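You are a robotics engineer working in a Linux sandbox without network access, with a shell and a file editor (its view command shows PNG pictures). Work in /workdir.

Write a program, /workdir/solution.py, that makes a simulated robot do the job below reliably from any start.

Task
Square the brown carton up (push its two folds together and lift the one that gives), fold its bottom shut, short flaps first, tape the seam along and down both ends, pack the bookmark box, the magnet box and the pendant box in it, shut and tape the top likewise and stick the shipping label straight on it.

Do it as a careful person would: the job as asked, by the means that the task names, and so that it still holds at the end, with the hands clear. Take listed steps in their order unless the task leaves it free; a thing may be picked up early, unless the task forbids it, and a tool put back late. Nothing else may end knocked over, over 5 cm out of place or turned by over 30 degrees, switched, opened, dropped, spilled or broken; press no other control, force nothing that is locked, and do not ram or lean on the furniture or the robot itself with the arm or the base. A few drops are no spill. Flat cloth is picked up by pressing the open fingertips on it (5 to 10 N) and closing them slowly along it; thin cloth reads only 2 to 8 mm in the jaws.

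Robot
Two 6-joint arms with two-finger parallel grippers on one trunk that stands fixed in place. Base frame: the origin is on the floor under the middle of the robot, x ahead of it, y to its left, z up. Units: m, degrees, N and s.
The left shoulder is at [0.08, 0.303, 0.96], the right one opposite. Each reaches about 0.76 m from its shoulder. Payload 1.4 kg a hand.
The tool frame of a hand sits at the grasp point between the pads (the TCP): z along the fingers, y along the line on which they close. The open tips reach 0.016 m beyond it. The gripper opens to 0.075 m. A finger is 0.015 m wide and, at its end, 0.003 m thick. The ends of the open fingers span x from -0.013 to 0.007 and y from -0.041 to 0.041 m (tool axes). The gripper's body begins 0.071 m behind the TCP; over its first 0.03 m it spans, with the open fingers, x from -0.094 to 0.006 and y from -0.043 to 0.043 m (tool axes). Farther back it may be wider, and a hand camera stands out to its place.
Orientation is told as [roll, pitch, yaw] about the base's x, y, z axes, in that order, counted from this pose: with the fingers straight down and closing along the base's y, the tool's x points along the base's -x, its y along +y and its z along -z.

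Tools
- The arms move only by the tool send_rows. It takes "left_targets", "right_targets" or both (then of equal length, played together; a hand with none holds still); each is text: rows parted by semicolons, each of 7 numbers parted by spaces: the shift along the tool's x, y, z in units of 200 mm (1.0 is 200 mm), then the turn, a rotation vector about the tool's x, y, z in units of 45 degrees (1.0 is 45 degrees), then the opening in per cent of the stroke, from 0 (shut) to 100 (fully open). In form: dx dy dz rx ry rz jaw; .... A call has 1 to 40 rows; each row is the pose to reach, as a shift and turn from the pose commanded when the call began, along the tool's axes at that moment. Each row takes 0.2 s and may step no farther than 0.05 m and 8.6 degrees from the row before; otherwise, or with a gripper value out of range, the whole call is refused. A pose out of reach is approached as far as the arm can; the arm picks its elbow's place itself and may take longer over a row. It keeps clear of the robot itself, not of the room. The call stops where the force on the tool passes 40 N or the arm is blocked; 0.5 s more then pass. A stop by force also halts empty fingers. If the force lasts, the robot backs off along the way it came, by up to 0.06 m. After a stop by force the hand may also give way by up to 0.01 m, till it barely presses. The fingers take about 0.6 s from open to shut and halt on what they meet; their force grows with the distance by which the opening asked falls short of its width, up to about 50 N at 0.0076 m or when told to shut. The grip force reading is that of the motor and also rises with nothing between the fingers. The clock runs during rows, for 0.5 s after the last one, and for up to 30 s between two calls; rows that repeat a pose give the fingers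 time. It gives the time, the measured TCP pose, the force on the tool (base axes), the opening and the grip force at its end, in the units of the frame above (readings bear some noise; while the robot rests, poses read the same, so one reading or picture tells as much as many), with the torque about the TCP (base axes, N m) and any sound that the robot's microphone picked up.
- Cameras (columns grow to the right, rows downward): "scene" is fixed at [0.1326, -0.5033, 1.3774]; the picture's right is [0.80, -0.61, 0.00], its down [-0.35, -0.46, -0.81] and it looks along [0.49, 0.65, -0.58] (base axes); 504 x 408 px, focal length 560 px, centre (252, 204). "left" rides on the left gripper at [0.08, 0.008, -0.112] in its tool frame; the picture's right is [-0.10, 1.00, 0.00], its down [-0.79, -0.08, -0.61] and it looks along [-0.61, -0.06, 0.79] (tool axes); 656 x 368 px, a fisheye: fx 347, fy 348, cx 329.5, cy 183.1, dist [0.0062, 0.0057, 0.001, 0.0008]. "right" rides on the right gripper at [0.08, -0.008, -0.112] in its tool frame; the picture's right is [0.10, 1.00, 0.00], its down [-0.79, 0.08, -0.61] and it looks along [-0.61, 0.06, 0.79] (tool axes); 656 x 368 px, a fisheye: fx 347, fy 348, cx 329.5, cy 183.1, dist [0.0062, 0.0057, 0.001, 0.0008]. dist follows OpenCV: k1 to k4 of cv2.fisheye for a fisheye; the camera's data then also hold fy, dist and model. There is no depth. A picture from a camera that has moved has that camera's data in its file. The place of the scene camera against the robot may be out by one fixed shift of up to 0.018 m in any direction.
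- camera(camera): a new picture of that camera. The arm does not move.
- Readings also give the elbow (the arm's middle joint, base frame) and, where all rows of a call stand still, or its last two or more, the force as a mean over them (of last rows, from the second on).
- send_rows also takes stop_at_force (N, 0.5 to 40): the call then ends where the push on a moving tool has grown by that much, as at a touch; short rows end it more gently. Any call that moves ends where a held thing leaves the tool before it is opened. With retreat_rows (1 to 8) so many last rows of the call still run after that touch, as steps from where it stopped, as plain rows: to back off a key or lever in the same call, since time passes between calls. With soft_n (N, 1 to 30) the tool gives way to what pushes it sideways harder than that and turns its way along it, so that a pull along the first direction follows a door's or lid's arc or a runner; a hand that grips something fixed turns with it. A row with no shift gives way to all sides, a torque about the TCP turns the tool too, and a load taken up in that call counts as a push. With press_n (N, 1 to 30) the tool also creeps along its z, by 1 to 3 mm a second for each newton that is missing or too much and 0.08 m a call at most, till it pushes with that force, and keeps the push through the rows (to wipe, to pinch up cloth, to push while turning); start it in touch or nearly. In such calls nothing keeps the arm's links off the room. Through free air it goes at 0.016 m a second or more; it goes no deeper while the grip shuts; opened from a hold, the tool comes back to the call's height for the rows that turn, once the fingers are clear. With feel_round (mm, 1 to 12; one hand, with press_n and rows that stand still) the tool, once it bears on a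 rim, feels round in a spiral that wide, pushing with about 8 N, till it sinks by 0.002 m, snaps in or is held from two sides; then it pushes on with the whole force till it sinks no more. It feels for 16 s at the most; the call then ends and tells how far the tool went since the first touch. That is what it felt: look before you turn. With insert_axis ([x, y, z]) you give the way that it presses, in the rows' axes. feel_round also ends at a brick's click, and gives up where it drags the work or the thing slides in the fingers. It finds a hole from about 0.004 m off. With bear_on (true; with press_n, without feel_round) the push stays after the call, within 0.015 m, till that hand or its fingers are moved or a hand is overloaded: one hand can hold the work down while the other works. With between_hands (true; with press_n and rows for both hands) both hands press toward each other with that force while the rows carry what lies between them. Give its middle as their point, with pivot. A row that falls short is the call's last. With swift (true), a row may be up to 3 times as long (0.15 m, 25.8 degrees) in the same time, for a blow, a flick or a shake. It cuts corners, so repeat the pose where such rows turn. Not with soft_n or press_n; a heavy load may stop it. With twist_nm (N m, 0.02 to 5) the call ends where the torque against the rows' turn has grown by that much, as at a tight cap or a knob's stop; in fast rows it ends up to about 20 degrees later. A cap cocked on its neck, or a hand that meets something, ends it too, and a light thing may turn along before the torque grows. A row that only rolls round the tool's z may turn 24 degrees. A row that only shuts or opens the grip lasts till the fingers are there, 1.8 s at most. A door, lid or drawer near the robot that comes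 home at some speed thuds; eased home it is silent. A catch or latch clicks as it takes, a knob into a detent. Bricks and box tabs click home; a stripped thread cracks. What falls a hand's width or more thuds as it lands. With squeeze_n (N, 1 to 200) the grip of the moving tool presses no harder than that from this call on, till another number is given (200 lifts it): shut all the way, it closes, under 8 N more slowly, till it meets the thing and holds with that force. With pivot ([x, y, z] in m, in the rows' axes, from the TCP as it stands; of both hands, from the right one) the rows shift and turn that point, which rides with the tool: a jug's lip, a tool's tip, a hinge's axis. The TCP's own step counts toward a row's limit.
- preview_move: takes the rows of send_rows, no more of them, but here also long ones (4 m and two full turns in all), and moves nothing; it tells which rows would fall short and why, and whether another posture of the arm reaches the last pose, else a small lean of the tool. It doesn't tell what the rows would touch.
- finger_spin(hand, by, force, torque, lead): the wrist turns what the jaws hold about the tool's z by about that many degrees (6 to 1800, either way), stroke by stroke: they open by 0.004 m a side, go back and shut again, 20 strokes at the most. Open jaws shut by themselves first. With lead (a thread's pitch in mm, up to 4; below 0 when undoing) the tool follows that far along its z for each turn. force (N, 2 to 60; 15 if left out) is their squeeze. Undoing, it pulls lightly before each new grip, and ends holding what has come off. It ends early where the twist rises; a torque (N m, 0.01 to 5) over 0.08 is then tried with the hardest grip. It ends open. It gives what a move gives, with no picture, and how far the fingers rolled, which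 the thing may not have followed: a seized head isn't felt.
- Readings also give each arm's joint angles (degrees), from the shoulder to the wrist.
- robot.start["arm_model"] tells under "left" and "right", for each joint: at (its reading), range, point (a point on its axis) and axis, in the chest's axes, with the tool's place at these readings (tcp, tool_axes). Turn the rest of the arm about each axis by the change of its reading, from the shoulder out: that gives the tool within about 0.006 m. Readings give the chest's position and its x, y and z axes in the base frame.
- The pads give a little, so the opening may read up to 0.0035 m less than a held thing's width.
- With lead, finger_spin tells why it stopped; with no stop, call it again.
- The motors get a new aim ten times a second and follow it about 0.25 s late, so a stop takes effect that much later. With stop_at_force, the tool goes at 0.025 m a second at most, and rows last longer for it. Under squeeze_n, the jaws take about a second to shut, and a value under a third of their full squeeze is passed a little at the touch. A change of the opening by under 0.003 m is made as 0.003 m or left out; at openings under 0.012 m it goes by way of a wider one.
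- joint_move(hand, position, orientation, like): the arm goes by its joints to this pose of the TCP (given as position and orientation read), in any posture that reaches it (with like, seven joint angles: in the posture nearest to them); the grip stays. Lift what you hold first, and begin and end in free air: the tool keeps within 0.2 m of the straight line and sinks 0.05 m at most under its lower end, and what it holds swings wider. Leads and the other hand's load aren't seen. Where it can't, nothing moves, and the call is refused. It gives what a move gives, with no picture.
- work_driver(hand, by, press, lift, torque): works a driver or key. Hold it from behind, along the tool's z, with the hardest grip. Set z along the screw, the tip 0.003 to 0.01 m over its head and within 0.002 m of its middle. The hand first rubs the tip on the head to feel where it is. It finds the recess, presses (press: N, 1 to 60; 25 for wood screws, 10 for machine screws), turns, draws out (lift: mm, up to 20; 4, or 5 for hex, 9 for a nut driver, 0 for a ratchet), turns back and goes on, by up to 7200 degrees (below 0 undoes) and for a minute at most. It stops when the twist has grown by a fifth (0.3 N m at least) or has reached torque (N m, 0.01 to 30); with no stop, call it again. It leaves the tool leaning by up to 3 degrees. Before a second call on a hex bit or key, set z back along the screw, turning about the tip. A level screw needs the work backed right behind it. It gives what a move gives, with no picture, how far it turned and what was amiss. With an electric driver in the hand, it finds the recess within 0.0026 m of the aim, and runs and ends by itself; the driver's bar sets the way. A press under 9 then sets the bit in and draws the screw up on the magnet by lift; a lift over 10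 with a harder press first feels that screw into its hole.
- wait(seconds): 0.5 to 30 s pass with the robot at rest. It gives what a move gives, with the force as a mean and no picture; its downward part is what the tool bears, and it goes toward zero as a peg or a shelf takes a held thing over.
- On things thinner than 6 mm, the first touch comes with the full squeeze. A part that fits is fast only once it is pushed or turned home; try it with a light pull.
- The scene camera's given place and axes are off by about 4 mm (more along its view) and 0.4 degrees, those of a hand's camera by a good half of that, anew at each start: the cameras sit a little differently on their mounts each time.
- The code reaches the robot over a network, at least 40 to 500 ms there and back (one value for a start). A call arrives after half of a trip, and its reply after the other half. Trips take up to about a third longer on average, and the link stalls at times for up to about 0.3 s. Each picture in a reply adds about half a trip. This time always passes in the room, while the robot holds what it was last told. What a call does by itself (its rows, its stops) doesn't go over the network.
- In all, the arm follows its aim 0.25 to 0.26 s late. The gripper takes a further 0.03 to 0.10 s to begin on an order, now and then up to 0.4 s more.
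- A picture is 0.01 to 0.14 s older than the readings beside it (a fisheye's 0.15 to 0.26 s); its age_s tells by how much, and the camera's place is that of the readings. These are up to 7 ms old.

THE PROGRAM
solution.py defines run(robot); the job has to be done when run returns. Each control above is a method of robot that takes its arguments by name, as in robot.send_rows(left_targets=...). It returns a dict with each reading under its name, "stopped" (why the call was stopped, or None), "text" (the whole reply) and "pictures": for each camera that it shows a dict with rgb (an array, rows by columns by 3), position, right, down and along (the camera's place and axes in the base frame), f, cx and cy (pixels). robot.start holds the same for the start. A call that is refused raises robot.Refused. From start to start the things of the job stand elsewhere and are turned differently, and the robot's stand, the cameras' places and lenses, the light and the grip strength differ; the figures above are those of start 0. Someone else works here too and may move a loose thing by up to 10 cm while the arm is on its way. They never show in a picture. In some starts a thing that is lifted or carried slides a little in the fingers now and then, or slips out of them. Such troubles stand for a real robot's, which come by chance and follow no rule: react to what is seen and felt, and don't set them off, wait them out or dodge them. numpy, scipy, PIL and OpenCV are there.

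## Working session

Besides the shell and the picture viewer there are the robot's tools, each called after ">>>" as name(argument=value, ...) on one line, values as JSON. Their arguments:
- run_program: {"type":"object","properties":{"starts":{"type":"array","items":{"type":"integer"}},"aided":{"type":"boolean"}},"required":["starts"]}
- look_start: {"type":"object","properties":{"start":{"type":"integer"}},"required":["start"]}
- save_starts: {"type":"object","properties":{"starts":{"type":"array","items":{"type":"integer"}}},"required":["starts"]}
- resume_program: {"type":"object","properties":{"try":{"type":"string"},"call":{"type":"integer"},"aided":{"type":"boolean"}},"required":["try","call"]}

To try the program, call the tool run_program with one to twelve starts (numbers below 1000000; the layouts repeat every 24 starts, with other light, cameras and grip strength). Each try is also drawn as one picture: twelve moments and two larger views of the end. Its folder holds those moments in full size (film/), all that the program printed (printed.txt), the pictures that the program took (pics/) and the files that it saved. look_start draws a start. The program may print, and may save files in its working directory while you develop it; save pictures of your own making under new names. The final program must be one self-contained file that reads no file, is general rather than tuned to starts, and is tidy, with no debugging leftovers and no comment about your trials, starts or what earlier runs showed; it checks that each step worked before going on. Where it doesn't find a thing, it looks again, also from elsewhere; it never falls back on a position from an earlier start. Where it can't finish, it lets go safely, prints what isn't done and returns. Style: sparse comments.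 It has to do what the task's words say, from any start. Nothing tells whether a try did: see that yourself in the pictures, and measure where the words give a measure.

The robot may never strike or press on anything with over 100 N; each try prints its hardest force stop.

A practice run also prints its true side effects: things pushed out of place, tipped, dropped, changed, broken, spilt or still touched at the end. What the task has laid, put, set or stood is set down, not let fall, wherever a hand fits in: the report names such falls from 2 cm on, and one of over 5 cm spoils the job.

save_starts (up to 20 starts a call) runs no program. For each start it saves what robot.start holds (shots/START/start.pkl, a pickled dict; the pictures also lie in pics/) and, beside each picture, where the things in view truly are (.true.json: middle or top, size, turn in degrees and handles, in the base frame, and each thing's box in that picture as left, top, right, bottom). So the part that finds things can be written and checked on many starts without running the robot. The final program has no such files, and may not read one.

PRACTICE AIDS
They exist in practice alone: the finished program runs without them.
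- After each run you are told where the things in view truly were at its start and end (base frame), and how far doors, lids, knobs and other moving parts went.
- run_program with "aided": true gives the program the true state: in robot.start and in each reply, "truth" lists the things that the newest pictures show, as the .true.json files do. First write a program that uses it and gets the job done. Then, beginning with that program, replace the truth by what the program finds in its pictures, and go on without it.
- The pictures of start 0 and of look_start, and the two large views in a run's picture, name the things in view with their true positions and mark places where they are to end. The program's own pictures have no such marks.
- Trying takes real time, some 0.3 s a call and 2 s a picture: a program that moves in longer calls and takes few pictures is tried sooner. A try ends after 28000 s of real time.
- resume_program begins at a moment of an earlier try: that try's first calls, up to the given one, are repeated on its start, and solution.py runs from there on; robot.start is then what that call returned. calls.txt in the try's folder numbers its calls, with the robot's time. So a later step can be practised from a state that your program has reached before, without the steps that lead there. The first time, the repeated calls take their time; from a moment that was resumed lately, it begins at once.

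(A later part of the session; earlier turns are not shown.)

>>> run_program(starts=[102,103,105,106,107,108,109,110])

```text
start 102: the program ran to its end; ended at 445 s after 232 calls; force stops 0; side effects: none; picture: runs/105_start102/film.png
truly, at the start (base frame, m): brown carton middle [0.463, -0.002, 0.742], turned -78.0 degrees; bookmark box middle [0.568, 0.234, 0.751], turned -91.0 degrees; brown carton inside top [0.419, -0.012, 0.818], turned -78.0 degrees; magnet box middle [0.447, 0.265, 0.755], turned 39.0 degrees; pendant box middle [0.676, -0.068, 0.757], turned 87.0 degrees; shipping label middle [0.728, 0.212, 0.815], turned -67.0 degrees; brown carton back bottom flap middle [0.408, -0.167, 0.751], turned to 0.0 degrees (shut 90.0, open 0.0); brown carton front bottom flap middle [0.376, -0.021, 0.742], turned to 0.0 degrees (shut 90.0, open 0.0); brown carton left bottom flap middle [0.372, 0.014, 0.748], turned to 0.0 degrees (shut 90.0, open 0.0); brown carton back wall middle [0.494, -0.149, 0.751], turned to 178.0 degrees (shut 90.0, open 0.0); brown carton left wall middle [0.455, 0.032, 0.748], turned to 2.0 degrees (shut 90.0, open 0.0); brown carton left top flap middle [0.538, 0.05, 0.748], turned to 0.0 degrees (shut 90.0, open 0.0); brown carton back top flap middle [0.581, -0.13, 0.751], turned to 0.0 degrees (shut 90.0, open 0.0); brown carton front top flap middle [0.549, 0.017, 0.742], turned to 0.0 degrees (shut 90.0, open 0.0)
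truly, at the end (base frame, m): brown carton middle [0.364, -0.148, 0.866], turned -83.0 degrees; bookmark box middle [0.568, 0.234, 0.751], turned -91.0 degrees; magnet box middle [0.447, 0.265, 0.755], turned 39.0 degrees; pendant box middle [0.456, -0.36, 0.757], turned 59.0 degrees; shipping label middle [0.728, 0.212, 0.815], turned -67.0 degrees; brown carton front bottom flap middle [0.374, -0.147, 0.954], turned to 14.8 degrees (shut 90.0, open 0.0); brown carton right bottom flap middle [0.45, -0.214, 0.916], turned to 85.8 degrees (shut 90.0, open 0.0); brown carton right wall middle [0.454, -0.251, 0.866], turned to 89.0 degrees (shut 90.0, open 0.0); brown carton back bottom flap middle [0.499, -0.135, 0.951], turned to 28.3 degrees (shut 90.0, open 0.0); brown carton left bottom flap middle [0.431, -0.067, 0.918], turned to 82.5 degrees (shut 90.0, open 0.0); brown carton right top flap middle [0.454, -0.251, 0.782], turned to -0.0 degrees (shut 90.0, open 0.0); brown carton back wall middle [0.517, -0.132, 0.866], turned to 91.0 degrees (shut 90.0, open 0.0); brown carton front top flap middle [0.364, -0.148, 0.778], turned to 0.3 degrees (shut 90.0, open 0.0); brown carton left wall middle [0.427, -0.029, 0.866], turned to 89.0 degrees (shut 90.0, open 0.0); red tape gun middle [0.54, -0.461, 0.769], turned 46.0 degrees; brown carton left top flap middle [0.427, -0.029, 0.782], turned to -0.0 degrees (shut 90.0, open 0.0)
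truly, parts that move: brown carton back bottom flap turns from 90 (shut) to 0 (open) degrees: 0 at the start, 0 to 56 on the way, 28.3 at the end; brown carton front bottom flap turns from 90 (shut) to 0 (open) degrees: 0 at the start, 0 to 29.8 on the way, 14.8 at the end; brown carton left bottom flap turns from 90 (shut) to 0 (open) degrees: 0 at the start, 0 to 134.6 on the way, 82.5 at the end; brown carton back wall turns from 90 (shut) to 0 (open) degrees: 178 at the start, 45 to 178 on the way, 91 at the end; brown carton left wall turns from 90 (shut) to 0 (open) degrees: 2 at the start, 2 to 135 on the way, 89 at the end; brown carton left top flap turns from 90 (shut) to 0 (open) degrees: 0 at the start, 0 to 0 on the way, -0 at the end; brown carton back top flap turns from 90 (shut) to 0 (open) degrees: 0 at the start, -1.4 to 1.6 on the way, -1.2 at the end; brown carton front top flap turns from 90 (shut) to 0 (open) degrees: 0 at the start, -2 to 0.4 on the way, 0.3 at the end
Stopped: the right arm does not get through. Not done: shutting its bottom, taping its bottom, turning it over, packing the bookmark box, packing the magnet box, packing the pendant box, shutting its top, taping its top, putting the tape gun back, sticking the label on, clearing the hands.

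start 103: the program ran to its end; ended at 1318 s after 706 calls; force stops 0; side effects: none; picture: runs/105_start103/film.png
truly, at the start (base frame, m): brown carton middle [0.463, -0.038, 0.742], turned -65.0 degrees; bookmark box middle [0.497, 0.217, 0.751], turned -86.0 degrees; brown carton inside top [0.423, -0.056, 0.818], turned -65.0 degrees; magnet box middle [0.415, 0.173, 0.755], turned -87.0 degrees; pendant box middle [0.624, 0.085, 0.757], turned -85.0 degrees; shipping label middle [0.593, 0.274, 0.815], turned -87.0 degrees; brown carton left bottom flap middle [0.371, -0.041, 0.748], turned to 0.0 degrees (shut 90.0, open 0.0); brown carton front bottom flap middle [0.383, -0.075, 0.742], turned to 0.0 degrees (shut 90.0, open 0.0); brown carton left wall middle [0.449, -0.006, 0.748], turned to 2.0 degrees (shut 90.0, open 0.0); brown carton back bottom flap middle [0.445, -0.211, 0.751], turned to 0.0 degrees (shut 90.0, open 0.0); brown carton right bottom flap middle [0.463, -0.241, 0.744], turned to -0.0 degrees (shut 90.0, open 0.0); brown carton back wall middle [0.526, -0.174, 0.751], turned to 178.0 degrees (shut 90.0, open 0.0); brown carton left top flap middle [0.526, 0.03, 0.748], turned to 0.0 degrees (shut 90.0, open 0.0); brown carton front top flap middle [0.544, -0.001, 0.742], turned to 0.0 degrees (shut 90.0, open 0.0); label feeder middle [0.619, 0.275, 0.777], turned -87.0 degrees; brown carton back top flap middle [0.607, -0.137, 0.751], turned to 0.0 degrees (shut 90.0, open 0.0)
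truly, at the end (base frame, m): brown carton middle [0.525, -0.134, 0.792], turned -94.0 degrees; shipping label middle [0.412, -0.132, 0.845], turned 176.0 degrees; brown carton right top flap middle [0.443, -0.202, 0.839], turned to 90.0 degrees (shut 90.0, open 0.0); brown carton back top flap middle [0.41, -0.126, 0.843], turned to 90.3 degrees (shut 90.0, open 0.0); brown carton right wall middle [0.44, -0.24, 0.792], turned to 89.8 degrees (shut 90.0, open 0.0); brown carton front top flap middle [0.487, -0.131, 0.843], turned to 90.2 degrees (shut 90.0, open 0.0); brown carton back wall middle [0.372, -0.123, 0.792], turned to 90.2 degrees (shut 90.0, open 0.0); label feeder middle [0.619, 0.275, 0.777], turned -87.0 degrees; red tape gun middle [0.585, -0.426, 0.769], turned 15.0 degrees
truly, parts that move: brown carton left bottom flap turns from 90 (shut) to 0 (open) degrees: 0 at the start, 0 to 131.5 on the way, 89.7 at the end; brown carton front bottom flap turns from 90 (shut) to 0 (open) degrees: 0 at the start, 0 to 90.3 on the way, 90 at the end; brown carton left wall turns from 90 (shut) to 0 (open) degrees: 2 at the start, 2 to 135 on the way, 89.8 at the end; brown carton back bottom flap turns from 90 (shut) to 0 (open) degrees: 0 at the start, 0 to 90.3 on the way, 90 at the end; brown carton right bottom flap turns from 90 (shut) to 0 (open) degrees: -0 at the start, -0 to 134.5 on the way, 89.7 at the end; brown carton back wall turns from 90 (shut) to 0 (open) degrees: 178 at the start, 45 to 178 on the way, 90.2 at the end; brown carton left top flap turns from 90 (shut) to 0 (open) degrees: 0 at the start, -0.5 to 130.2 on the way, 90 at the end; brown carton front top flap turns from 90 (shut) to 0 (open) degrees: 0 at the start, -1 to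 90.3 on the way, 90.2 at the end

start 105: the program ran to its end; ended at 1364 s after 646 calls; force stops 0; side effects: none; picture: runs/105_start105/film.png
truly, at the start (base frame, m): bookmark box middle [0.528, 0.163, 0.751], turned 90.0 degrees; brown carton inside top [0.487, -0.165, 0.818], turned -94.0 degrees; magnet box middle [0.43, 0.071, 0.755], turned -69.0 degrees; pendant box middle [0.714, -0.157, 0.757], turned -85.0 degrees; shipping label middle [0.685, 0.11, 0.815], turned -90.0 degrees; brown carton back bottom flap middle [0.433, -0.312, 0.751], turned to 0.0 degrees (shut 90.0, open 0.0); brown carton right bottom flap middle [0.435, -0.347, 0.744], turned to -0.0 degrees (shut 90.0, open 0.0); brown carton front bottom flap middle [0.443, -0.162, 0.742], turned to 0.0 degrees (shut 90.0, open 0.0); brown carton left bottom flap middle [0.449, -0.127, 0.748], turned to 0.0 degrees (shut 90.0, open 0.0); brown carton back wall middle [0.522, -0.317, 0.751], turned to 178.0 degrees (shut 90.0, open 0.0); brown carton right wall middle [0.519, -0.353, 0.744], turned to 2.0 degrees (shut 90.0, open 0.0); brown carton left wall middle [0.534, -0.133, 0.748], turned to 2.0 degrees (shut 90.0, open 0.0); brown carton back top flap middle [0.61, -0.323, 0.751], turned to 0.0 degrees (shut 90.0, open 0.0); brown carton front top flap middle [0.62, -0.174, 0.742], turned to 0.0 degrees (shut 90.0, open 0.0); brown carton left top flap middle [0.619, -0.138, 0.748], turned to 0.0 degrees (shut 90.0, open 0.0); red tape gun middle [0.583, -0.516, 0.769], turned 2.0 degrees
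truly, at the end (base frame, m): brown carton middle [0.556, -0.116, 0.792], turned -86.0 degrees; shipping label middle [0.447, -0.129, 0.845], turned -174.0 degrees; brown carton right top flap middle [0.485, -0.196, 0.839], turned to 90.0 degrees (shut 90.0, open 0.0); brown carton back top flap middle [0.441, -0.126, 0.843], turned to 90.3 degrees (shut 90.0, open 0.0); brown carton right wall middle [0.488, -0.234, 0.792], turned to 89.6 degrees (shut 90.0, open 0.0); brown carton front top flap middle [0.518, -0.119, 0.843], turned to 89.8 degrees (shut 90.0, open 0.0); brown carton back wall middle [0.402, -0.129, 0.792], turned to 90.4 degrees (shut 90.0, open 0.0); brown carton left top flap middle [0.473, -0.049, 0.839], turned to 90.0 degrees (shut 90.0, open 0.0); brown carton left wall middle [0.47, -0.011, 0.792], turned to 89.6 degrees (shut 90.0, open 0.0); red tape gun middle [0.58, -0.513, 0.769], turned 3.0 degrees
truly, parts that move: brown carton back bottom flap turns from 90 (shut) to 0 (open) degrees: 0 at the start, -1.5 to 90.3 on the way, 90 at the end; brown carton right bottom flap turns from 90 (shut) to 0 (open) degrees: -0 at the start, -0 to 138.9 on the way, 89.7 at the end; brown carton front bottom flap turns from 90 (shut) to 0 (open) degrees: 0 at the start, -1.5 to 90.3 on the way, 90 at the end; brown carton left bottom flap turns from 90 (shut) to 0 (open) degrees: 0 at the start, 0 to 130.2 on the way, 89.7 at the end; brown carton back wall turns from 90 (shut) to 0 (open) degrees: 178 at the start, 45 to 178 on the way, 90.4 at the end; brown carton right wall turns from 90 (shut) to 0 (open) degrees: 2 at the start, 2 to 92.5 on the way, 89.6 at the end; brown carton left wall turns from 90 (shut) to 0 (open) degrees: 2 at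 the start, 2 to 135 on the way, 89.6 at the end; brown carton back top flap turns from 90 (shut) to 0 (open) degrees: 0 at the start, 0 to 90.3 on the way, 90.3 at the end

start 106: the program ran to its end; ended at 1331 s after 618 calls; force stops 0; side effects: none; picture: runs/105_start106/film.png
truly, at the start (base frame, m): brown carton middle [0.495, -0.102, 0.742], turned -81.0 degrees; bookmark box middle [0.375, 0.253, 0.751], turned 161.0 degrees; brown carton inside top [0.451, -0.109, 0.818], turned -81.0 degrees; magnet box middle [0.38, 0.098, 0.755], turned -7.0 degrees; pendant box middle [0.673, -0.086, 0.757], turned -177.0 degrees; shipping label middle [0.54, 0.227, 0.815], turned -113.0 degrees; brown carton left bottom flap middle [0.405, -0.081, 0.748], turned to 0.0 degrees (shut 90.0, open 0.0); label feeder middle [0.564, 0.217, 0.777], turned -113.0 degrees; brown carton right bottom flap middle [0.442, -0.298, 0.744], turned to -0.0 degrees (shut 90.0, open 0.0); red tape gun middle [0.507, -0.419, 0.769], turned -7.0 degrees; brown carton back bottom flap middle [0.432, -0.264, 0.751], turned to 0.0 degrees (shut 90.0, open 0.0); brown carton left wall middle [0.489, -0.067, 0.748], turned to 2.0 degrees (shut 90.0, open 0.0); brown carton front bottom flap middle [0.407, -0.116, 0.742], turned to 0.0 degrees (shut 90.0, open 0.0); brown carton left top flap middle [0.573, -0.053, 0.748], turned to 0.0 degrees (shut 90.0, open 0.0); brown carton back wall middle [0.52, -0.25, 0.751], turned to 178.0 degrees (shut 90.0, open 0.0); brown carton front top flap middle [0.583, -0.087, 0.742], turned to 0.0 degrees (shut 90.0, open 0.0)
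truly, at the end (base frame, m): brown carton middle [0.493, -0.134, 0.792], turned -91.0 degrees; shipping label middle [0.397, -0.143, 0.845], turned 180.0 degrees; brown carton right top flap middle [0.416, -0.206, 0.839], turned to 90.0 degrees (shut 90.0, open 0.0); brown carton back top flap middle [0.378, -0.132, 0.843], turned to 90.3 degrees (shut 90.0, open 0.0); brown carton right wall middle [0.415, -0.244, 0.792], turned to 89.9 degrees (shut 90.0, open 0.0); brown carton front top flap middle [0.455, -0.133, 0.843], turned to 90.2 degrees (shut 90.0, open 0.0); brown carton back wall middle [0.34, -0.132, 0.792], turned to 90.1 degrees (shut 90.0, open 0.0); brown carton left top flap middle [0.417, -0.059, 0.839], turned to 90.0 degrees (shut 90.0, open 0.0); label feeder middle [0.564, 0.218, 0.777], turned -113.0 degrees; red tape gun middle [0.512, -0.425, 0.769], turned -6.0 degrees; brown carton left wall middle [0.418, -0.021, 0.792], turned to 89.9 degrees (shut 90.0, open 0.0)
truly, parts that move: brown carton left bottom flap turns from 90 (shut) to 0 (open) degrees: 0 at the start, 0 to 136.2 on the way, 89.7 at the end; brown carton right bottom flap turns from 90 (shut) to 0 (open) degrees: -0 at the start, -0 to 140.2 on the way, 89.7 at the end; brown carton back bottom flap turns from 90 (shut) to 0 (open) degrees: 0 at the start, 0 to 90.3 on the way, 90 at the end; brown carton left wall turns from 90 (shut) to 0 (open) degrees: 2 at the start, 2 to 134.8 on the way, 89.9 at the end; brown carton front bottom flap turns from 90 (shut) to 0 (open) degrees: 0 at the start, 0 to 90.3 on the way, 90 at the end; brown carton left top flap turns from 90 (shut) to 0 (open) degrees: 0 at the start, 0 to 134.9 on the way, 90 at the end; brown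 carton back wall turns from 90 (shut) to 0 (open) degrees: 178 at the start, 45.2 to 178 on the way, 90.1 at the end; brown carton front top flap turns from 90 (shut) to 0 (open) degrees: 0 at the start, -1.5 to 90.3 on the way, 90.2 at the end

start 107: the program ran to its end; ended at 1239 s after 599 calls; force stops 0; side effects: none; picture: runs/105_start107/film.png
truly, at the start (base frame, m): brown carton middle [0.435, -0.055, 0.742], turned -90.0 degrees; bookmark box middle [0.45, 0.175, 0.751], turned -93.0 degrees; brown carton inside top [0.39, -0.055, 0.818], turned -90.0 degrees; magnet box middle [0.344, 0.24, 0.755], turned 9.0 degrees; pendant box middle [0.613, -0.103, 0.757], turned 92.0 degrees; shipping label middle [0.585, 0.16, 0.815], turned -90.0 degrees; brown carton back bottom flap middle [0.346, -0.205, 0.751], turned to 0.0 degrees (shut 90.0, open 0.0); brown carton front bottom flap middle [0.346, -0.055, 0.742], turned to 0.0 degrees (shut 90.0, open 0.0); brown carton left bottom flap middle [0.35, -0.02, 0.748], turned to 0.0 degrees (shut 90.0, open 0.0); brown carton right bottom flap middle [0.35, -0.24, 0.744], turned to -0.0 degrees (shut 90.0, open 0.0); brown carton back wall middle [0.435, -0.205, 0.751], turned to 178.0 degrees (shut 90.0, open 0.0); brown carton left wall middle [0.435, -0.02, 0.748], turned to 2.0 degrees (shut 90.0, open 0.0); brown carton right wall middle [0.435, -0.24, 0.744], turned to 2.0 degrees (shut 90.0, open 0.0); brown carton back top flap middle [0.524, -0.205, 0.751], turned to 0.0 degrees (shut 90.0, open 0.0); brown carton front top flap middle [0.524, -0.055, 0.742], turned to 0.0 degrees (shut 90.0, open 0.0); brown carton left top flap middle [0.52, -0.02, 0.748], turned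 to 0.0 degrees (shut 90.0, open 0.0)
truly, at the end (base frame, m): brown carton middle [0.51, -0.132, 0.792], turned -94.0 degrees; shipping label middle [0.403, -0.131, 0.845], turned 178.0 degrees; brown carton right top flap middle [0.428, -0.201, 0.839], turned to 90.0 degrees (shut 90.0, open 0.0); brown carton back top flap middle [0.395, -0.125, 0.843], turned to 90.3 degrees (shut 90.0, open 0.0); brown carton right wall middle [0.426, -0.239, 0.792], turned to 89.8 degrees (shut 90.0, open 0.0); brown carton front top flap middle [0.472, -0.129, 0.843], turned to 90.2 degrees (shut 90.0, open 0.0); brown carton back wall middle [0.356, -0.122, 0.792], turned to 90.2 degrees (shut 90.0, open 0.0); brown carton left top flap middle [0.438, -0.054, 0.839], turned to 90.0 degrees (shut 90.0, open 0.0); brown carton left wall middle [0.44, -0.015, 0.792], turned to 89.8 degrees (shut 90.0, open 0.0); red tape gun middle [0.5, -0.472, 0.769], turned 1.0 degrees; label feeder middle [0.611, 0.16, 0.777], turned -90.0 degrees
truly, parts that move: brown carton back bottom flap turns from 90 (shut) to 0 (open) degrees: 0 at the start, 0 to 90.3 on the way, 90 at the end; brown carton front bottom flap turns from 90 (shut) to 0 (open) degrees: 0 at the start, 0 to 90.3 on the way, 90 at the end; brown carton left bottom flap turns from 90 (shut) to 0 (open) degrees: 0 at the start, 0 to 134.4 on the way, 89.7 at the end; brown carton right bottom flap turns from 90 (shut) to 0 (open) degrees: -0 at the start, -0 to 140.4 on the way, 89.7 at the end; brown carton back wall turns from 90 (shut) to 0 (open) degrees: 178 at the start, 45 to 178 on the way, 90.2 at the end; brown carton left wall turns from 90 (shut) to 0 (open) degrees: 2 at the start, 2 to 135 on the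 way, 89.8 at the end; brown carton right wall turns from 90 (shut) to 0 (open) degrees: 2 at the start, 2 to 92.6 on the way, 89.8 at the end; brown carton back top flap turns from 90 (shut) to 0 (open) degrees: 0 at the start, 0 to 90.3 on the way, 90.3 at the end

start 108: the program ran to its end; ended at 1292 s after 574 calls; force stops 0; side effects: none; picture: runs/105_start108/film.png
truly, at the start (base frame, m): brown carton middle [0.435, -0.005, 0.742], turned -90.0 degrees; bookmark box middle [0.373, 0.164, 0.751], turned -6.0 degrees; brown carton inside top [0.39, -0.005, 0.818], turned -90.0 degrees; magnet box middle [0.326, 0.285, 0.755], turned 40.0 degrees; pendant box middle [0.451, 0.324, 0.757], turned -140.0 degrees; shipping label middle [0.585, 0.21, 0.815], turned -90.0 degrees; brown carton front bottom flap middle [0.346, -0.005, 0.742], turned to 0.0 degrees (shut 90.0, open 0.0); brown carton left bottom flap middle [0.35, 0.03, 0.748], turned to 0.0 degrees (shut 90.0, open 0.0); brown carton back bottom flap middle [0.346, -0.155, 0.751], turned to 0.0 degrees (shut 90.0, open 0.0); brown carton right bottom flap middle [0.35, -0.19, 0.744], turned to -0.0 degrees (shut 90.0, open 0.0); brown carton left wall middle [0.435, 0.03, 0.748], turned to 2.0 degrees (shut 90.0, open 0.0); brown carton back wall middle [0.435, -0.155, 0.751], turned to 178.0 degrees (shut 90.0, open 0.0); brown carton right wall middle [0.435, -0.19, 0.744], turned to 2.0 degrees (shut 90.0, open 0.0); brown carton left top flap middle [0.52, 0.03, 0.748], turned to 0.0 degrees (shut 90.0, open 0.0); brown carton front top flap middle [0.524, -0.005, 0.742], turned to 0.0 degrees (shut 90.0, open 0.0); brown carton back top flap middle [0.524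, -0.155, 0.751], turned to 0.0 degrees (shut 90.0, open 0.0)
truly, at the end (base frame, m): brown carton middle [0.516, -0.129, 0.792], turned -90.0 degrees; shipping label middle [0.416, -0.141, 0.845], turned 180.0 degrees; brown carton right top flap middle [0.438, -0.202, 0.839], turned to 90.0 degrees (shut 90.0, open 0.0); brown carton back top flap middle [0.4, -0.129, 0.843], turned to 90.3 degrees (shut 90.0, open 0.0); brown carton right wall middle [0.438, -0.241, 0.792], turned to 89.9 degrees (shut 90.0, open 0.0); brown carton front top flap middle [0.478, -0.129, 0.843], turned to 90.2 degrees (shut 90.0, open 0.0); brown carton back wall middle [0.362, -0.128, 0.792], turned to 90.1 degrees (shut 90.0, open 0.0); label feeder middle [0.489, 0.221, 0.777], turned -90.0 degrees; brown carton left top flap middle [0.439, -0.055, 0.839], turned to 90.0 degrees (shut 90.0, open 0.0); red tape gun middle [0.488, -0.418, 0.769], turned 3.0 degrees
truly, parts that move: brown carton front bottom flap turns from 90 (shut) to 0 (open) degrees: 0 at the start, 0 to 90.3 on the way, 90 at the end; brown carton left bottom flap turns from 90 (shut) to 0 (open) degrees: 0 at the start, 0 to 135.4 on the way, 89.7 at the end; brown carton back bottom flap turns from 90 (shut) to 0 (open) degrees: 0 at the start, 0 to 90.3 on the way, 90 at the end; brown carton right bottom flap turns from 90 (shut) to 0 (open) degrees: -0 at the start, -0 to 138.3 on the way, 89.7 at the end; brown carton left wall turns from 90 (shut) to 0 (open) degrees: 2 at the start, 2 to 135 on the way, 89.9 at the end; brown carton back wall turns from 90 (shut) to 0 (open) degrees: 178 at the start, 45 to 178 on the way, 90.1 at the end; brown carton right wall turns from 90 (shut) to 0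 (open) degrees: 2 at the start, 2 to 92.6 on the way, 89.9 at the end; brown carton left top flap turns from 90 (shut) to 0 (open) degrees: 0 at the start, -0.1 to 137.1 on the way, 90 at the end

start 109: the program ran to its end; ended at 1323 s after 655 calls; force stops 1, the hardest at 41 N; side effects: none; picture: runs/105_start109/film.png
truly, at the start (base frame, m): brown carton middle [0.418, -0.168, 0.742], turned -98.0 degrees; bookmark box middle [0.469, 0.026, 0.751], turned 7.0 degrees; brown carton inside top [0.374, -0.162, 0.818], turned -98.0 degrees; magnet box middle [0.397, 0.139, 0.755], turned 37.0 degrees; pendant box middle [0.674, -0.015, 0.757], turned -102.0 degrees; shipping label middle [0.595, 0.138, 0.815], turned -93.0 degrees; brown carton back bottom flap middle [0.31, -0.305, 0.751], turned to 0.0 degrees (shut 90.0, open 0.0); brown carton front bottom flap middle [0.33, -0.156, 0.742], turned to 0.0 degrees (shut 90.0, open 0.0); brown carton left bottom flap middle [0.339, -0.122, 0.748], turned to 0.0 degrees (shut 90.0, open 0.0); brown carton back wall middle [0.398, -0.317, 0.751], turned to 178.0 degrees (shut 90.0, open 0.0); brown carton right bottom flap middle [0.309, -0.34, 0.744], turned to -0.0 degrees (shut 90.0, open 0.0); brown carton left wall middle [0.423, -0.133, 0.748], turned to 2.0 degrees (shut 90.0, open 0.0); brown carton right wall middle [0.393, -0.352, 0.744], turned to 2.0 degrees (shut 90.0, open 0.0); brown carton back top flap middle [0.486, -0.329, 0.751], turned to 0.0 degrees (shut 90.0, open 0.0); brown carton front top flap middle [0.506, -0.18, 0.742], turned to 0.0 degrees (shut 90.0, open 0.0); brown carton left top flap middle [0.507, -0.145, 0.748], turned to 0.0 degrees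 (shut 90.0, open 0.0)
truly, at the end (base frame, m): brown carton middle [0.516, -0.151, 0.792], turned -93.0 degrees; shipping label middle [0.407, -0.162, 0.845], turned 178.0 degrees; brown carton right top flap middle [0.435, -0.221, 0.839], turned to 90.0 degrees (shut 90.0, open 0.0); brown carton back top flap middle [0.401, -0.146, 0.843], turned to 90.3 degrees (shut 90.0, open 0.0); brown carton right wall middle [0.433, -0.259, 0.792], turned to 89.7 degrees (shut 90.0, open 0.0); brown carton front top flap middle [0.478, -0.149, 0.843], turned to 90.0 degrees (shut 90.0, open 0.0); brown carton back wall middle [0.362, -0.144, 0.792], turned to 90.3 degrees (shut 90.0, open 0.0); brown carton left top flap middle [0.443, -0.074, 0.839], turned to 90.0 degrees (shut 90.0, open 0.0); label feeder middle [0.623, 0.135, 0.777], turned -93.0 degrees; red tape gun middle [0.529, -0.495, 0.769], turned 4.0 degrees
truly, parts that move: brown carton back bottom flap turns from 90 (shut) to 0 (open) degrees: 0 at the start, 0 to 90.3 on the way, 90 at the end; brown carton front bottom flap turns from 90 (shut) to 0 (open) degrees: 0 at the start, 0 to 90.3 on the way, 90.3 at the end; brown carton left bottom flap turns from 90 (shut) to 0 (open) degrees: 0 at the start, 0 to 137.6 on the way, 89.7 at the end; brown carton back wall turns from 90 (shut) to 0 (open) degrees: 178 at the start, 45 to 178 on the way, 90.3 at the end; brown carton right bottom flap turns from 90 (shut) to 0 (open) degrees: -0 at the start, -0 to 139 on the way, 89.7 at the end; brown carton left wall turns from 90 (shut) to 0 (open) degrees: 2 at the start, 2 to 135 on the way, 89.7 at the end; brown carton right wall turns from 90 (shut) to 0 (open) degrees: 2 at the start, 2 to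 92.6 on the way, 89.7 at the end; brown carton back top flap turns from 90 (shut) to 0 (open) degrees: 0 at the start, -1 to 90.3 on the way, 90.3 at the end

start 110: the program ran to its end; ended at 1328 s after 531 calls; force stops 0; side effects: none; picture: runs/105_start110/film.png
truly, at the start (base frame, m): brown carton middle [0.395, -0.093, 0.742], turned -96.0 degrees; bookmark box middle [0.389, 0.255, 0.751], turned -167.0 degrees; brown carton inside top [0.35, -0.088, 0.818], turned -96.0 degrees; magnet box middle [0.371, 0.095, 0.755], turned -91.0 degrees; pendant box middle [0.568, -0.226, 0.757], turned 36.0 degrees; shipping label middle [0.558, 0.091, 0.815], turned -113.0 degrees; brown carton left bottom flap middle [0.314, -0.049, 0.748], turned to 0.0 degrees (shut 90.0, open 0.0); brown carton back bottom flap middle [0.291, -0.233, 0.751], turned to 0.0 degrees (shut 90.0, open 0.0); brown carton left wall middle [0.398, -0.058, 0.748], turned to 2.0 degrees (shut 90.0, open 0.0); brown carton front bottom flap middle [0.306, -0.084, 0.742], turned to 0.0 degrees (shut 90.0, open 0.0); brown carton right bottom flap middle [0.291, -0.268, 0.744], turned to -0.0 degrees (shut 90.0, open 0.0); brown carton back wall middle [0.379, -0.242, 0.751], turned to 178.0 degrees (shut 90.0, open 0.0); brown carton right wall middle [0.375, -0.277, 0.744], turned to 2.0 degrees (shut 90.0, open 0.0); brown carton left top flap middle [0.483, -0.067, 0.748], turned to 0.0 degrees (shut 90.0, open 0.0); label feeder middle [0.582, 0.081, 0.777], turned -113.0 degrees; brown carton back top flap middle [0.468, -0.251, 0.751], turned to 0.0 degrees (shut 90.0, open 0.0)
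truly, at the end (base frame, m): brown carton middle [0.508, -0.127, 0.792], turned -90.0 degrees; shipping label middle [0.402, -0.131, 0.845], turned -178.0 degrees; brown carton right top flap middle [0.432, -0.201, 0.839], turned to 90.0 degrees (shut 90.0, open 0.0); brown carton back top flap middle [0.393, -0.128, 0.843], turned to 90.3 degrees (shut 90.0, open 0.0); brown carton right wall middle [0.432, -0.239, 0.792], turned to 89.9 degrees (shut 90.0, open 0.0); brown carton front top flap middle [0.47, -0.127, 0.843], turned to 90.2 degrees (shut 90.0, open 0.0); brown carton back wall middle [0.355, -0.128, 0.792], turned to 90.1 degrees (shut 90.0, open 0.0); brown carton left top flap middle [0.431, -0.054, 0.839], turned to 90.0 degrees (shut 90.0, open 0.0); red tape gun middle [0.461, -0.478, 0.769], turned 11.0 degrees; brown carton left wall middle [0.431, -0.016, 0.792], turned to 89.9 degrees (shut 90.0, open 0.0); label feeder middle [0.582, 0.081, 0.777], turned -113.0 degrees
truly, parts that move: brown carton left bottom flap turns from 90 (shut) to 0 (open) degrees: 0 at the start, 0 to 134.5 on the way, 89.7 at the end; brown carton back bottom flap turns from 90 (shut) to 0 (open) degrees: 0 at the start, 0 to 90.3 on the way, 90 at the end; brown carton left wall turns from 90 (shut) to 0 (open) degrees: 2 at the start, 2 to 135 on the way, 89.9 at the end; brown carton front bottom flap turns from 90 (shut) to 0 (open) degrees: 0 at the start, 0 to 90.3 on the way, 90.2 at the end; brown carton right bottom flap turns from 90 (shut) to 0 (open) degrees: -0 at the start, -0 to 136.6 on the way, 89.7 at the end; brown carton back wall turns from 90 (shut) to 0 (open) degrees: 178 at the start, 45 to 178 on the way, 90.1 at the end; brown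 carton right wall turns from 90 (shut) to 0 (open) degrees: 2 at the start, 2 to 92.6 on the way, 89.9 at the end; brown carton left top flap turns from 90 (shut) to 0 (open) degrees: 0 at the start, 0 to 137.1 on the way, 90 at the end
```

View /workdir/runs/105_start102/film.png

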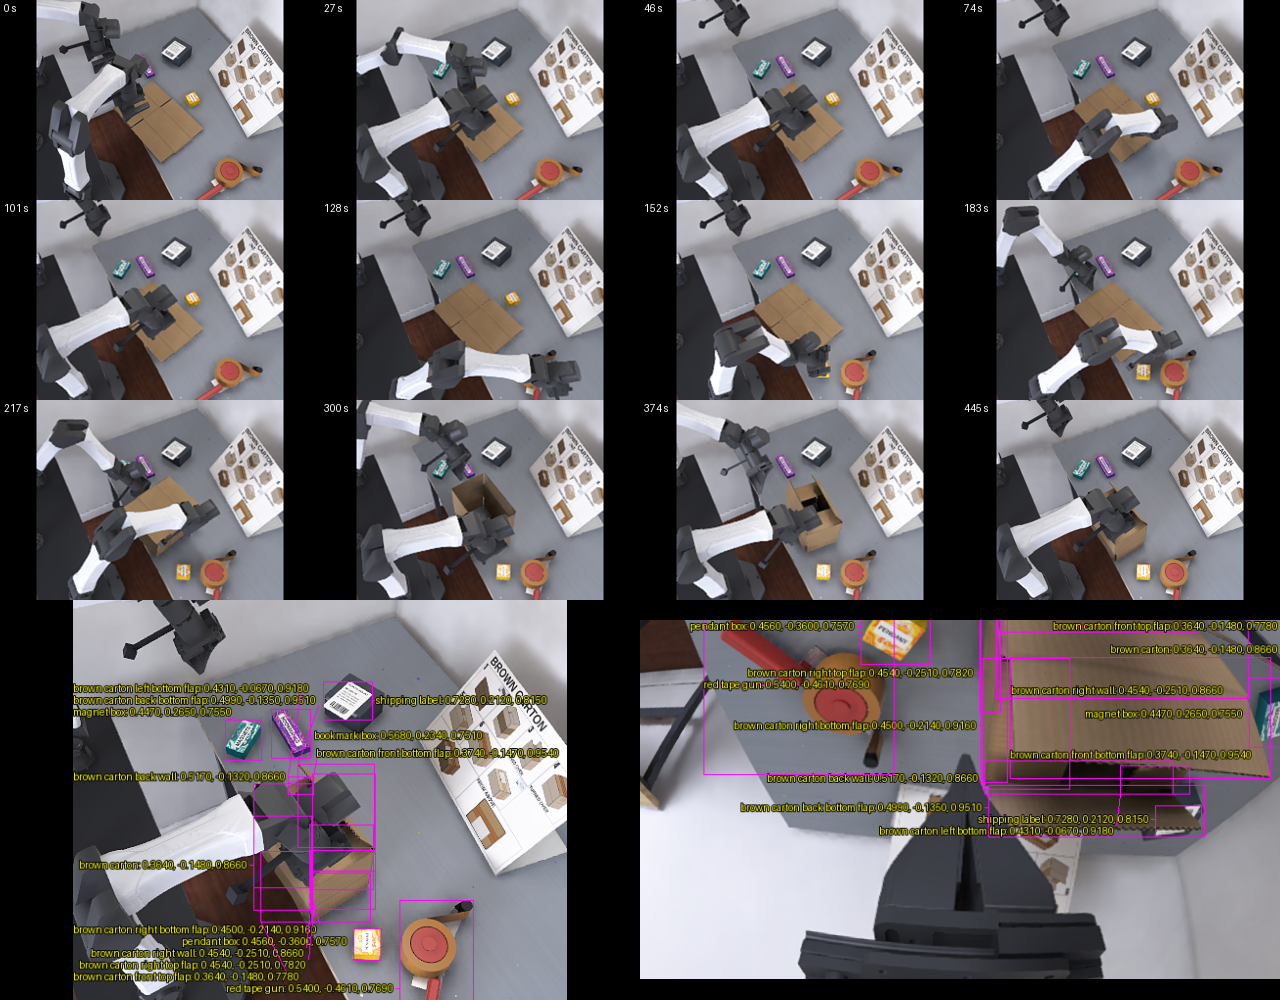

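```bash
cd /workdir; ls runs/105_start102 runs/105_start102/pics | tail -30 | tr '\n' ' '; tail -42 runs/105_start102/calls.txt | cut -c1-130; cat dry.out | tail -30 | cut -c1-150
```

```text
123_scene.json 123_scene.png 164_right.json 164_right.png 167_left.json 167_left.png 179_right.json 179_right.png 182_left.json 182_left.png 185_left.json 185_left.png 188_right.json 188_right.png 222_left.json 222_left.png 226_right.json 226_right.png 229_left.json 229_left.png 232_right.json 232_right.png 235_left.json 235_left.png 238_right.json 238_right.png 250_left.json 250_left.png 253_right.json 253_right.png 191 372.7 s send_rows
192 373.9 s wait
193 374.1 s camera
194 376.1 s send_rows
195 377.3 s wait
196 377.5 s camera
197 379.5 s send_rows
198 380.7 s wait
199 380.9 s camera
200 382.9 s send_rows
201 384.1 s wait
202 384.4 s camera
203 386.0 s send_rows
204 387.2 s wait
205 387.5 s camera
206 390.3 s send_rows
207 391.2 s send_rows
208 394.5 s send_rows
209 396.8 s send_rows
210 398.2 s send_rows
211 400.5 s send_rows
212 402.0 s send_rows
213 403.6 s send_rows
214 406.7 s send_rows
215 407.9 s wait
216 408.3 s camera
217 411.1 s send_rows
218 412.4 s wait
219 412.6 s camera
220 415.1 s send_rows
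221 416.5 s send_rows
222 419.3 s send_rows
223 420.7 s send_rows
224 425.4 s send_rows
225 426.7 s send_rows
226 430.8 s send_rows
227 432.2 s send_rows
228 436.9 s send_rows
229 438.3 s send_rows
230 439.9 s send_rows
231 442.5 s send_rows
232 445.1 s send_rows
 0 cpu 38 sim 844 calls 336 ok D (472 -80 -84)  (-1, 0, 30, 0) 0.047794988257395574 [0. 0. 0.]
 1 cpu 35 sim 832 calls 334 ok D (392 -141 -84)  (-1, 0, 30, 0) 0.04118249462127426 [0. 0. 0.]
 2 cpu 47 sim 850 calls 346 ok D (389 -149 -88)  (-1, 0, 30, 0) 0.04764526796661771 [0. 0. 0.]
 3 cpu 50 sim 879 calls 349 ok D (397 -84 -89)  (1, -24, 30, 0) 0.01863613091510604 [0. 0. 0.]
 4 cpu 76 sim 848 calls 344 ok D (467 -149 -102)  (-1, 0, 30, 0) 0.01412744834996738 [0. 0. 0.]
 5 cpu 102 sim 867 calls 351 ok D (459 -128 -99) slid 58 14  (-1, 0, 30, 0) 0.047794988257395574 [0. 0. 0.]
 6 cpu 63 sim 835 calls 334 ok D (486 -110 -78)  (-1, 0, 30, 8) 0.018131566434756878 [0. 0. 0.]
 7 cpu 50 sim 843 calls 334 ok D (501 -120 -65)  (-1, 0, 30, 0) 0.03477327325768743 [0. 0. 0.]
 8 cpu 49 sim 859 calls 347 ok D (411 -150 -76)  (1, 0, 30, 0) 0.014514113844022632 [0. 0. 0.]
 9 cpu 43 sim 848 calls 344 ok D (531 -217 -93)  (-1, 0, 30, 0) 0.030686985184966428 [0. 0. 0.]
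10 cpu 41 sim 846 calls 345 ok D (503 -151 -81)  (-1, -12, 30, 0) 0.022902527695137682 [0. 0. 0.]
11 cpu 36 sim 832 calls 332 ok D (435 -125 -90)  (-1, 0, 30, 0) 0.03547578922172511 [0. 0. 0.]
12 cpu 38 sim 829 calls 334 ok D (435 -115 -90)  (-1, 0, 30, 0) 0.04608377947051304 [0. 0. 0.]
13 cpu 39 sim 853 calls 342 ok D (411 -218 -98)  (-1, 0, 30, 0) 0.03796557720889851 [0. 0. 0.]
14 cpu 44 sim 832 calls 332 ok D (388 -163 -96)  (-1, 0, 30, 0) 0.04763748204272899 [0. 0. 0.]
15 cpu 47 sim 822 calls 322 ok D (410 -160 -74)  (-1, 0, 30, 0) 0.02394081576235118 [0. 0. 0.]
16 cpu 53 sim 869 calls 356 ok D (467 -131 -99) slid 37 12  (-1, 0, 30, 0) 0.0473481889686833 [0. 0. 0.]
17 cpu 61 sim 874 calls 359 ok D (451 -170 -89) slid 58 37  (-1, 0, 30, 0) 0.038907812604658545 [0. 0. 0.]
18 cpu 57 sim 833 calls 334 ok D (460 -147 -74)  (-1, 0, 30, 0) 0.047794988257395574 [0. 0. 0.]
19 cpu 62 sim 882 calls 354 ok D (435 -115 -90)  (-1, 0, 30, 0) 0.04608377947051304 [0. 0. 0.]
20 cpu 50 sim 833 calls 336 ok D (482 -113 -90)  (-1, 0, 30, 0) 0.04765108249171143 [0. 0. 0.]
21 cpu 54 sim 854 calls 348 ok D (450 -150 -89) slid 50 28  (-1, 0, 30, 8) 0.01990545162299378 [0. 0. 0.]
22 cpu 1 sim 0 calls 0 FAILED in making room: there is no place to work on the carton make_room choose_station
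23 cpu 47 sim 851 calls 344 ok D (475 -189 -85)  (-1, 0, 30, 0) 0.04402335323078875 [0. 0. 0.]
```

```bash
cd /workdir && sed -n 1,150p src/j_place.py; sed -n 262,283p src/m_job.py
```

```text
# ---------------------------------------------------------------- the work place

BODY = [Block(pose((-0.1, 0, 0.45)), (0.25, 0.6, 0.45)), Block(pose((-0.1, 0, 0.45)), (0.273, 0.6, 0.42)),
        Block(pose((-0.05, 0, 1.1)), (0.09, 0.1, 0.4))]
GUN_PARTS = (((-0.085, -0.018, 0.029), (0.07, 0.013, 0.029)), ((0.037, 0.0075, 0.029), (0.053, 0.053, 0.029)),
             ((0.12, -0.04, 0.029), (0.035, 0.025, 0.029)))
FLAT_BULK = ((0.075, 0, 0.006), (0.185, FLAP_END, 0.006))


def rest_pose(hand):
    return arm_frames(hand, vec(4, 0, 92, 68, 90, 0))[-1]


def lying(T, size):
    return Block(up(T, size[2] / 2), np.asarray(size) / 2)


def gun_blocks(G):
    return [Block(G @ pose(centre), half) for centre, half in GUN_PARTS]


def beside(balls, blocks):
    return min([1.0] + [float((b.distance(balls[:, :3]) - balls[:, 3]).min()) for b in blocks])


def footprint(C, hand, T):
    """The room, lined up with the frame C, that a hand at T takes near the table."""
    balls = placed(inv(C), np.vstack([arm_balls(hand, T, 0), placed(T, tip_balls(0))]))
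    low = balls[balls[:, 2] - balls[:, 3] < 0.048]
    a, b = (low[:, :3] - low[:, 3:]).min(0), (low[:, :3] + low[:, 3:]).max(0)
    return Block(C @ pose((a + b) / 2), (b - a) / 2 + (0.004, 0.004, 0.1))


def first_good(options, score, enough):
    """The first option that scores enough, else the best; and its score."""
    best = (None, -1.0)
    for option in options:
        value = score(option)
        if value > best[1]:
            best = (option, value)
        if value >= enough:
            break
    return best


class Place:
    """What stands where, how to look at it, and free travel between it."""

    def __init__(self, robot):
        self.rig = Rig(robot)
        self.boxes, self.gun, self.label, self.carton = {}, None, None, None
        self.form, self.shear, self.bulk = None, 88.0, FLAT_BULK
        self.edge, self.wall, self.back = None, 0.41, 0.39
        self.load, self.carried, self.station = dict.fromkeys(HANDS), None, None
        self.gun_home = self.gun_turned = self.bending = None

    def blocks(self, *skip):
        out = BODY + [Block(pose((0.4, self.wall + 0.5, 1.0)), (1.0, 0.5, 1.0)),
                      Block(self.edge @ pose((self.back, 0, 0), rot(EY, 20)) @ pose((0.2, 0, 0.1)), (0.2, 0.32, 0.25))]
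        out += [lying(T, BOXES[name][1]) for name, T in self.boxes.items() if name not in skip]
        if self.gun is not None and "gun" not in skip:
            out += gun_blocks(self.gun)
        if self.label is not None and "label" not in skip:
            out += [lying(self.label @ pose((0.026, 0, 0)), (0.12, 0.118, FEEDER_TOP)), Block(up(self.label, FEEDER_TOP), (*LABEL_HALF, 0))]
        if self.carton is not None and "carton" not in skip:
            out.append(Block(self.carton @ pose(self.bulk[0]), self.bulk[1]))
        return out

    def on_table(self, points):
        """How far the points stay behind the table's front edge."""
        return float(apply(inv(self.edge), points[..., :3])[..., 0].min())

    def slack(self, hand, poses, blocks, jaw=0.0, partner=None):
        """The least clearance (m) over some poses; a degree of room in the joints counts as 2 mm."""
        least = room(hand, *poses) * 0.002
        for T in poses if least > 0 else ():
            balls = arm_balls(hand, T, jaw)
            least = min(least, clearance(balls, blocks), beside(placed(T, tip_balls(jaw)), blocks),
                        1.0 if partner is None else apart(balls, partner))
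            if least > 0 and beside(balls, BODY) < 0.045:
                # The robot keeps clear of itself by its own readings.
                least = min(least, beside(arm_balls(hand, self.rig.corrected(hand, T, -1), jaw), BODY))
        return least

    def partner(self, hand):
        """The other arm: where it is, and where the robot takes it to be from this one."""
        h, rig = other(hand), self.rig
        balls = np.vstack([arm_balls(h, rig.at[h], rig.jaw[h]),
                           arm_balls(h, rig.read[h], rig.jaw[h]) + (rig.at[hand] - rig.read[hand])[:, 3]])
        return balls if self.load[h] is None else np.vstack([balls, placed(rig.at[h], self.load[h])])

    def travel(self, hand, goal, jaw=None, extra=()):
        rig, load, blocks, stops = self.rig, self.load[hand], self.blocks() + list(extra), 0
        for attempt in range(5):
            way = free_way(hand, rig.cmd[hand], goal, blocks, self.partner(hand), load, rig.jaw[hand] if jaw is None else jaw, stops)
            stop = rig.move(speed=0.2 if load is None else 0.14, turn=40, jaw=jaw, **{hand: way})
            off = gap(rig.at[hand], goal)
            held_up = stop or off[0] > 0.035 or off[1] > 10
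            if off[0] > 0.005 and load is None or held_up: print("  travel off", hand, stop, np.round(off, 3), (rig.at[hand] - goal)[:3, 3])  # DEBUG
            if not held_up and (off[0] < 0.008 or load is not None or attempt > stops):
                return
            rig.resync(hand)
            if held_up:
                stops += 1
                steps = [shifted(rig.cmd[hand], 0.025 * unit(d)) for d in itertools.product((-1, 0, 1), (-1, 0, 1), (0, 1)) if any(d)]
                rig.move(speed=0.06, **{hand: max(steps, key=lambda T: self.slack(hand, [T], blocks, rig.jaw[hand], self.partner(hand)))})
        raise Failed(f"the {hand} arm does not get through")

    def rest(self, *hands):
        for h in hands:
            if max(gap(self.rig.cmd[h], rest_pose(h))) > 0.01:
                self.travel(h, rest_pose(h), jaw=0.0)

    def back_off(self):
        rig = self.rig
        rig.resync(*HANDS)
        rig.move(speed=0.06, **{h: up(rig.at[h], 0.04) for h in HANDS})

    def snapshot(self, hand):
        self.rig.wait(0.5)
        return self.rig.look(hand)

    def view_from(self, hand, target, distances=(0.22, 0.3), elevations=(50, 90), near=None, avoid=(), extra=(), show=None, side=EZ):
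        """A picture of a point from its given side, in a posture close to near and far from the pictures in avoid."""
        blocks, partner = self.blocks() + list(extra), self.partner(hand)
        q = solve_arm(hand, self.rig.cmd[hand] if near is None else near)[0]

        def cost(T):
            eye = apply(T, CAMERA)
            return (np.abs(solve_arm(hand, T)[0] - q).max() + 600 * max(0, 0.52 - unit(eye - target) @ side)
                    + (0 if show is None else 250 * (1 - in_sight(T, show)))
                    + sum(1500 * max(0, 0.15 - norm(eye - v.T[:3, 3])) for v in avoid))

        for T in sorted(viewpoints(hand, target, distances, elevations, 4000, 0 if show is None else 32), key=cost):
            if self.slack(hand, [T], blocks, partner=partner) > 0.02:
                self.travel(hand, T, jaw=0.0, extra=extra)
                return [self.snapshot(hand)]
        return []

    def seek(self, finder, name, hand, target, views=(), **where):
        """Run a finder on the given pictures, then on new ones from further places."""
        views = list(views)
        found = finder(views) if views else None
        for attempt in range(4):
            if found is not None:
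                return found
            if attempt == 2:
                where.update(distances=(0.3, 0.45), elevations=(35, 90))
            views += self.view_from(hand, target, avoid=views, **where)
            found = finder(views[-1:]) if views else None

        def reached(hand):
            return min(range(45, 161, 5), key=lambda a: norm(apply(on_short_flap(C, hand, deck, a), TIP) - apply(rig.at[hand], TIP)))

        for h in HANDS:
            self.travel(h, on_short_flap(C, h, deck, 0, off=0.025), jaw=0.0)
        rig.move(speed=0.05, **both(lambda h: on_short_flap(C, h, deck, 0, off=0.003)))
        keys = [(a, 1.5) for a in range(15, 121, 15)] + [(135, 3), (150, 4), (160, 4)]
        rig.move(speed=0.04, **both(lambda h: [on_short_flap(C, h, deck, *key) for key in keys[:6]]))
        stop = rig.move(speed=0.04, hold=1, options=GENTLY, **both(lambda h: [on_short_flap(C, h, deck, *key) for key in keys[6:]]))
        for h in [h for h in HANDS if stop and h not in stop]:
            rig.move(speed=0.04, hold=1, options=GENTLY, **{h: [on_short_flap(C, h, deck, *key) for key in keys if key[0] >= reached(h)]})
        rig.wait(seconds)
        st(rig, "short"); rig.look("scene"); print("      ", angles())  # DEBUG
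        rig.move(speed=0.05, **both(lambda h: [on_short_flap(C, h, deck, min(a, reached(h))) for a in range(150, 40, -15)]
                                    + [up(on_short_flap(C, h, deck, 45, off=0.02), 0.04)]))

    def fold_long_flaps(self, deck, holder):
        """Both together, or one while the holder pins the carton by the other; returns the angle up to which the fingers had them."""
        rig, C, hands = self.rig, self.carton, [h for h in HANDS if h != holder]

        def at(hand, angle, force=0.0):
```

```bash
cd /workdir && cp solution.py real_105.py && cat > solution.py <<'E'
def run(robot):
    print(robot.start["text"][:900])
E
```

```text
(no output)
```

>>> resume_program(try="105_start102", call=220, aided=true)

```text
start 102: the program ran to its end; ended at 415 s after 0 calls; force stops 0; side effects: none; picture: runs/106_start102/film.png
truly, at the start (base frame, m): brown carton middle [0.463, -0.002, 0.742], turned -78.0 degrees; bookmark box middle [0.568, 0.234, 0.751], turned -91.0 degrees; brown carton inside top [0.419, -0.012, 0.818], turned -78.0 degrees; magnet box middle [0.447, 0.265, 0.755], turned 39.0 degrees; pendant box middle [0.676, -0.068, 0.757], turned 87.0 degrees; shipping label middle [0.728, 0.212, 0.815], turned -67.0 degrees; brown carton back bottom flap middle [0.408, -0.167, 0.751], turned to 0.0 degrees (shut 90.0, open 0.0); brown carton front bottom flap middle [0.376, -0.021, 0.742], turned to 0.0 degrees (shut 90.0, open 0.0); brown carton left bottom flap middle [0.372, 0.014, 0.748], turned to 0.0 degrees (shut 90.0, open 0.0); brown carton back wall middle [0.494, -0.149, 0.751], turned to 178.0 degrees (shut 90.0, open 0.0); brown carton left wall middle [0.455, 0.032, 0.748], turned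 to 2.0 degrees (shut 90.0, open 0.0); brown carton left top flap middle [0.538, 0.05, 0.748], turned to 0.0 degrees (shut 90.0, open 0.0); brown carton back top flap middle [0.581, -0.13, 0.751], turned to 0.0 degrees (shut 90.0, open 0.0); brown carton front top flap middle [0.549, 0.017, 0.742], turned to 0.0 degrees (shut 90.0, open 0.0)
truly, at the end (base frame, m): brown carton middle [0.405, -0.146, 0.866], turned -85.0 degrees; bookmark box middle [0.568, 0.234, 0.751], turned -91.0 degrees; brown carton inside top [0.482, -0.139, 0.911], turned -85.0 degrees; magnet box middle [0.447, 0.265, 0.755], turned 39.0 degrees; pendant box middle [0.456, -0.36, 0.757], turned 59.0 degrees; shipping label middle [0.728, 0.212, 0.815], turned -67.0 degrees; brown carton back bottom flap middle [0.541, -0.138, 0.951], turned to 28.6 degrees (shut 90.0, open 0.0); brown carton back wall middle [0.559, -0.136, 0.866], turned to 91.4 degrees (shut 90.0, open 0.0); brown carton right bottom flap middle [0.489, -0.214, 0.915], turned to 86.6 degrees (shut 90.0, open 0.0); brown carton left bottom flap middle [0.475, -0.067, 0.917], turned to 84.2 degrees (shut 90.0, open 0.0); brown carton front bottom flap middle [0.415, -0.145, 0.954], turned to 14.8 degrees (shut 90.0, open 0.0); brown carton right wall middle [0.492, -0.252, 0.866], turned to 88.6 degrees (shut 90.0, open 0.0); brown carton left wall middle [0.473, -0.029, 0.866], turned to 88.6 degrees (shut 90.0, open 0.0); brown carton back top flap middle [0.558, -0.136, 0.778], turned to 1.1 degrees (shut 90.0, open 0.0); brown carton right top flap middle [0.491, -0.252, 0.782], turned to -0.0 degrees (shut 90.0, open 0.0); brown carton left top flap middle [0.473, -0.029, 0.782], turned to -0.0 degrees (shut 90.0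, open 0.0)
truly, parts that move: brown carton back bottom flap turns from 90 (shut) to 0 (open) degrees: 0 at the start, 0 to 56 on the way, 28.6 at the end; brown carton front bottom flap turns from 90 (shut) to 0 (open) degrees: 0 at the start, 0 to 29.8 on the way, 14.8 at the end; brown carton left bottom flap turns from 90 (shut) to 0 (open) degrees: 0 at the start, 0 to 134.6 on the way, 84.2 at the end; brown carton back wall turns from 90 (shut) to 0 (open) degrees: 178 at the start, 45 to 178 on the way, 91.4 at the end; brown carton left wall turns from 90 (shut) to 0 (open) degrees: 2 at the start, 2 to 135 on the way, 88.6 at the end; brown carton left top flap turns from 90 (shut) to 0 (open) degrees: 0 at the start, 0 to 0 on the way, -0 at the end; brown carton back top flap turns from 90 (shut) to 0 (open) degrees: 0 at the start, 0 to 1.6 on the way, 1.1 at the end; brown carton front top flap turns from 90 (shut) to 0 (open) degrees: 0 at the start, -2 to 0.4 on the way, -0.9 at the end
t: 415.1
left_position: [0.3361, -0.0429, 1.0092]
left_orientation: [-52.6, -22.0, -7.6]
left_force: [-1.8, 1.0, -0.4]
left_torque: [-0.01, 0.02, -0.01]
left_opening: 0.0
left_gripper_force: 33.4
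left_joint angles: [35.6, 9.7, 0.0, 105.3, 19.4, 53.5, 32.8]
left_elbow: [0.1131, 0.262, 1.22]
right_position: [0.5701, -0.1569, 0.9653]
right_orientation: [32.3, -21.5, 4.7]
right_force: [2.8, 0.4, -0.2]
right_torque: [0.01, 0.02, 0.01]
right_opening: 0.0
right_gripper_force: 35.5
right_joint angles: [6.0, 56.6, 0.0, 29.8, 71.3, 58.2, 1.5]
right_elbow: [0.299, -0.2751, 1.105]
right joints allow a turn about the tool's z of: [120.0, -120.0]
chest position: [-0.0001, 0.0001, 0.96]
chest axes: [[1.0, 0.0, -0.0001], [0.0, 1.0, 0.0], [0.0001, 0.0, 1.0]]
```

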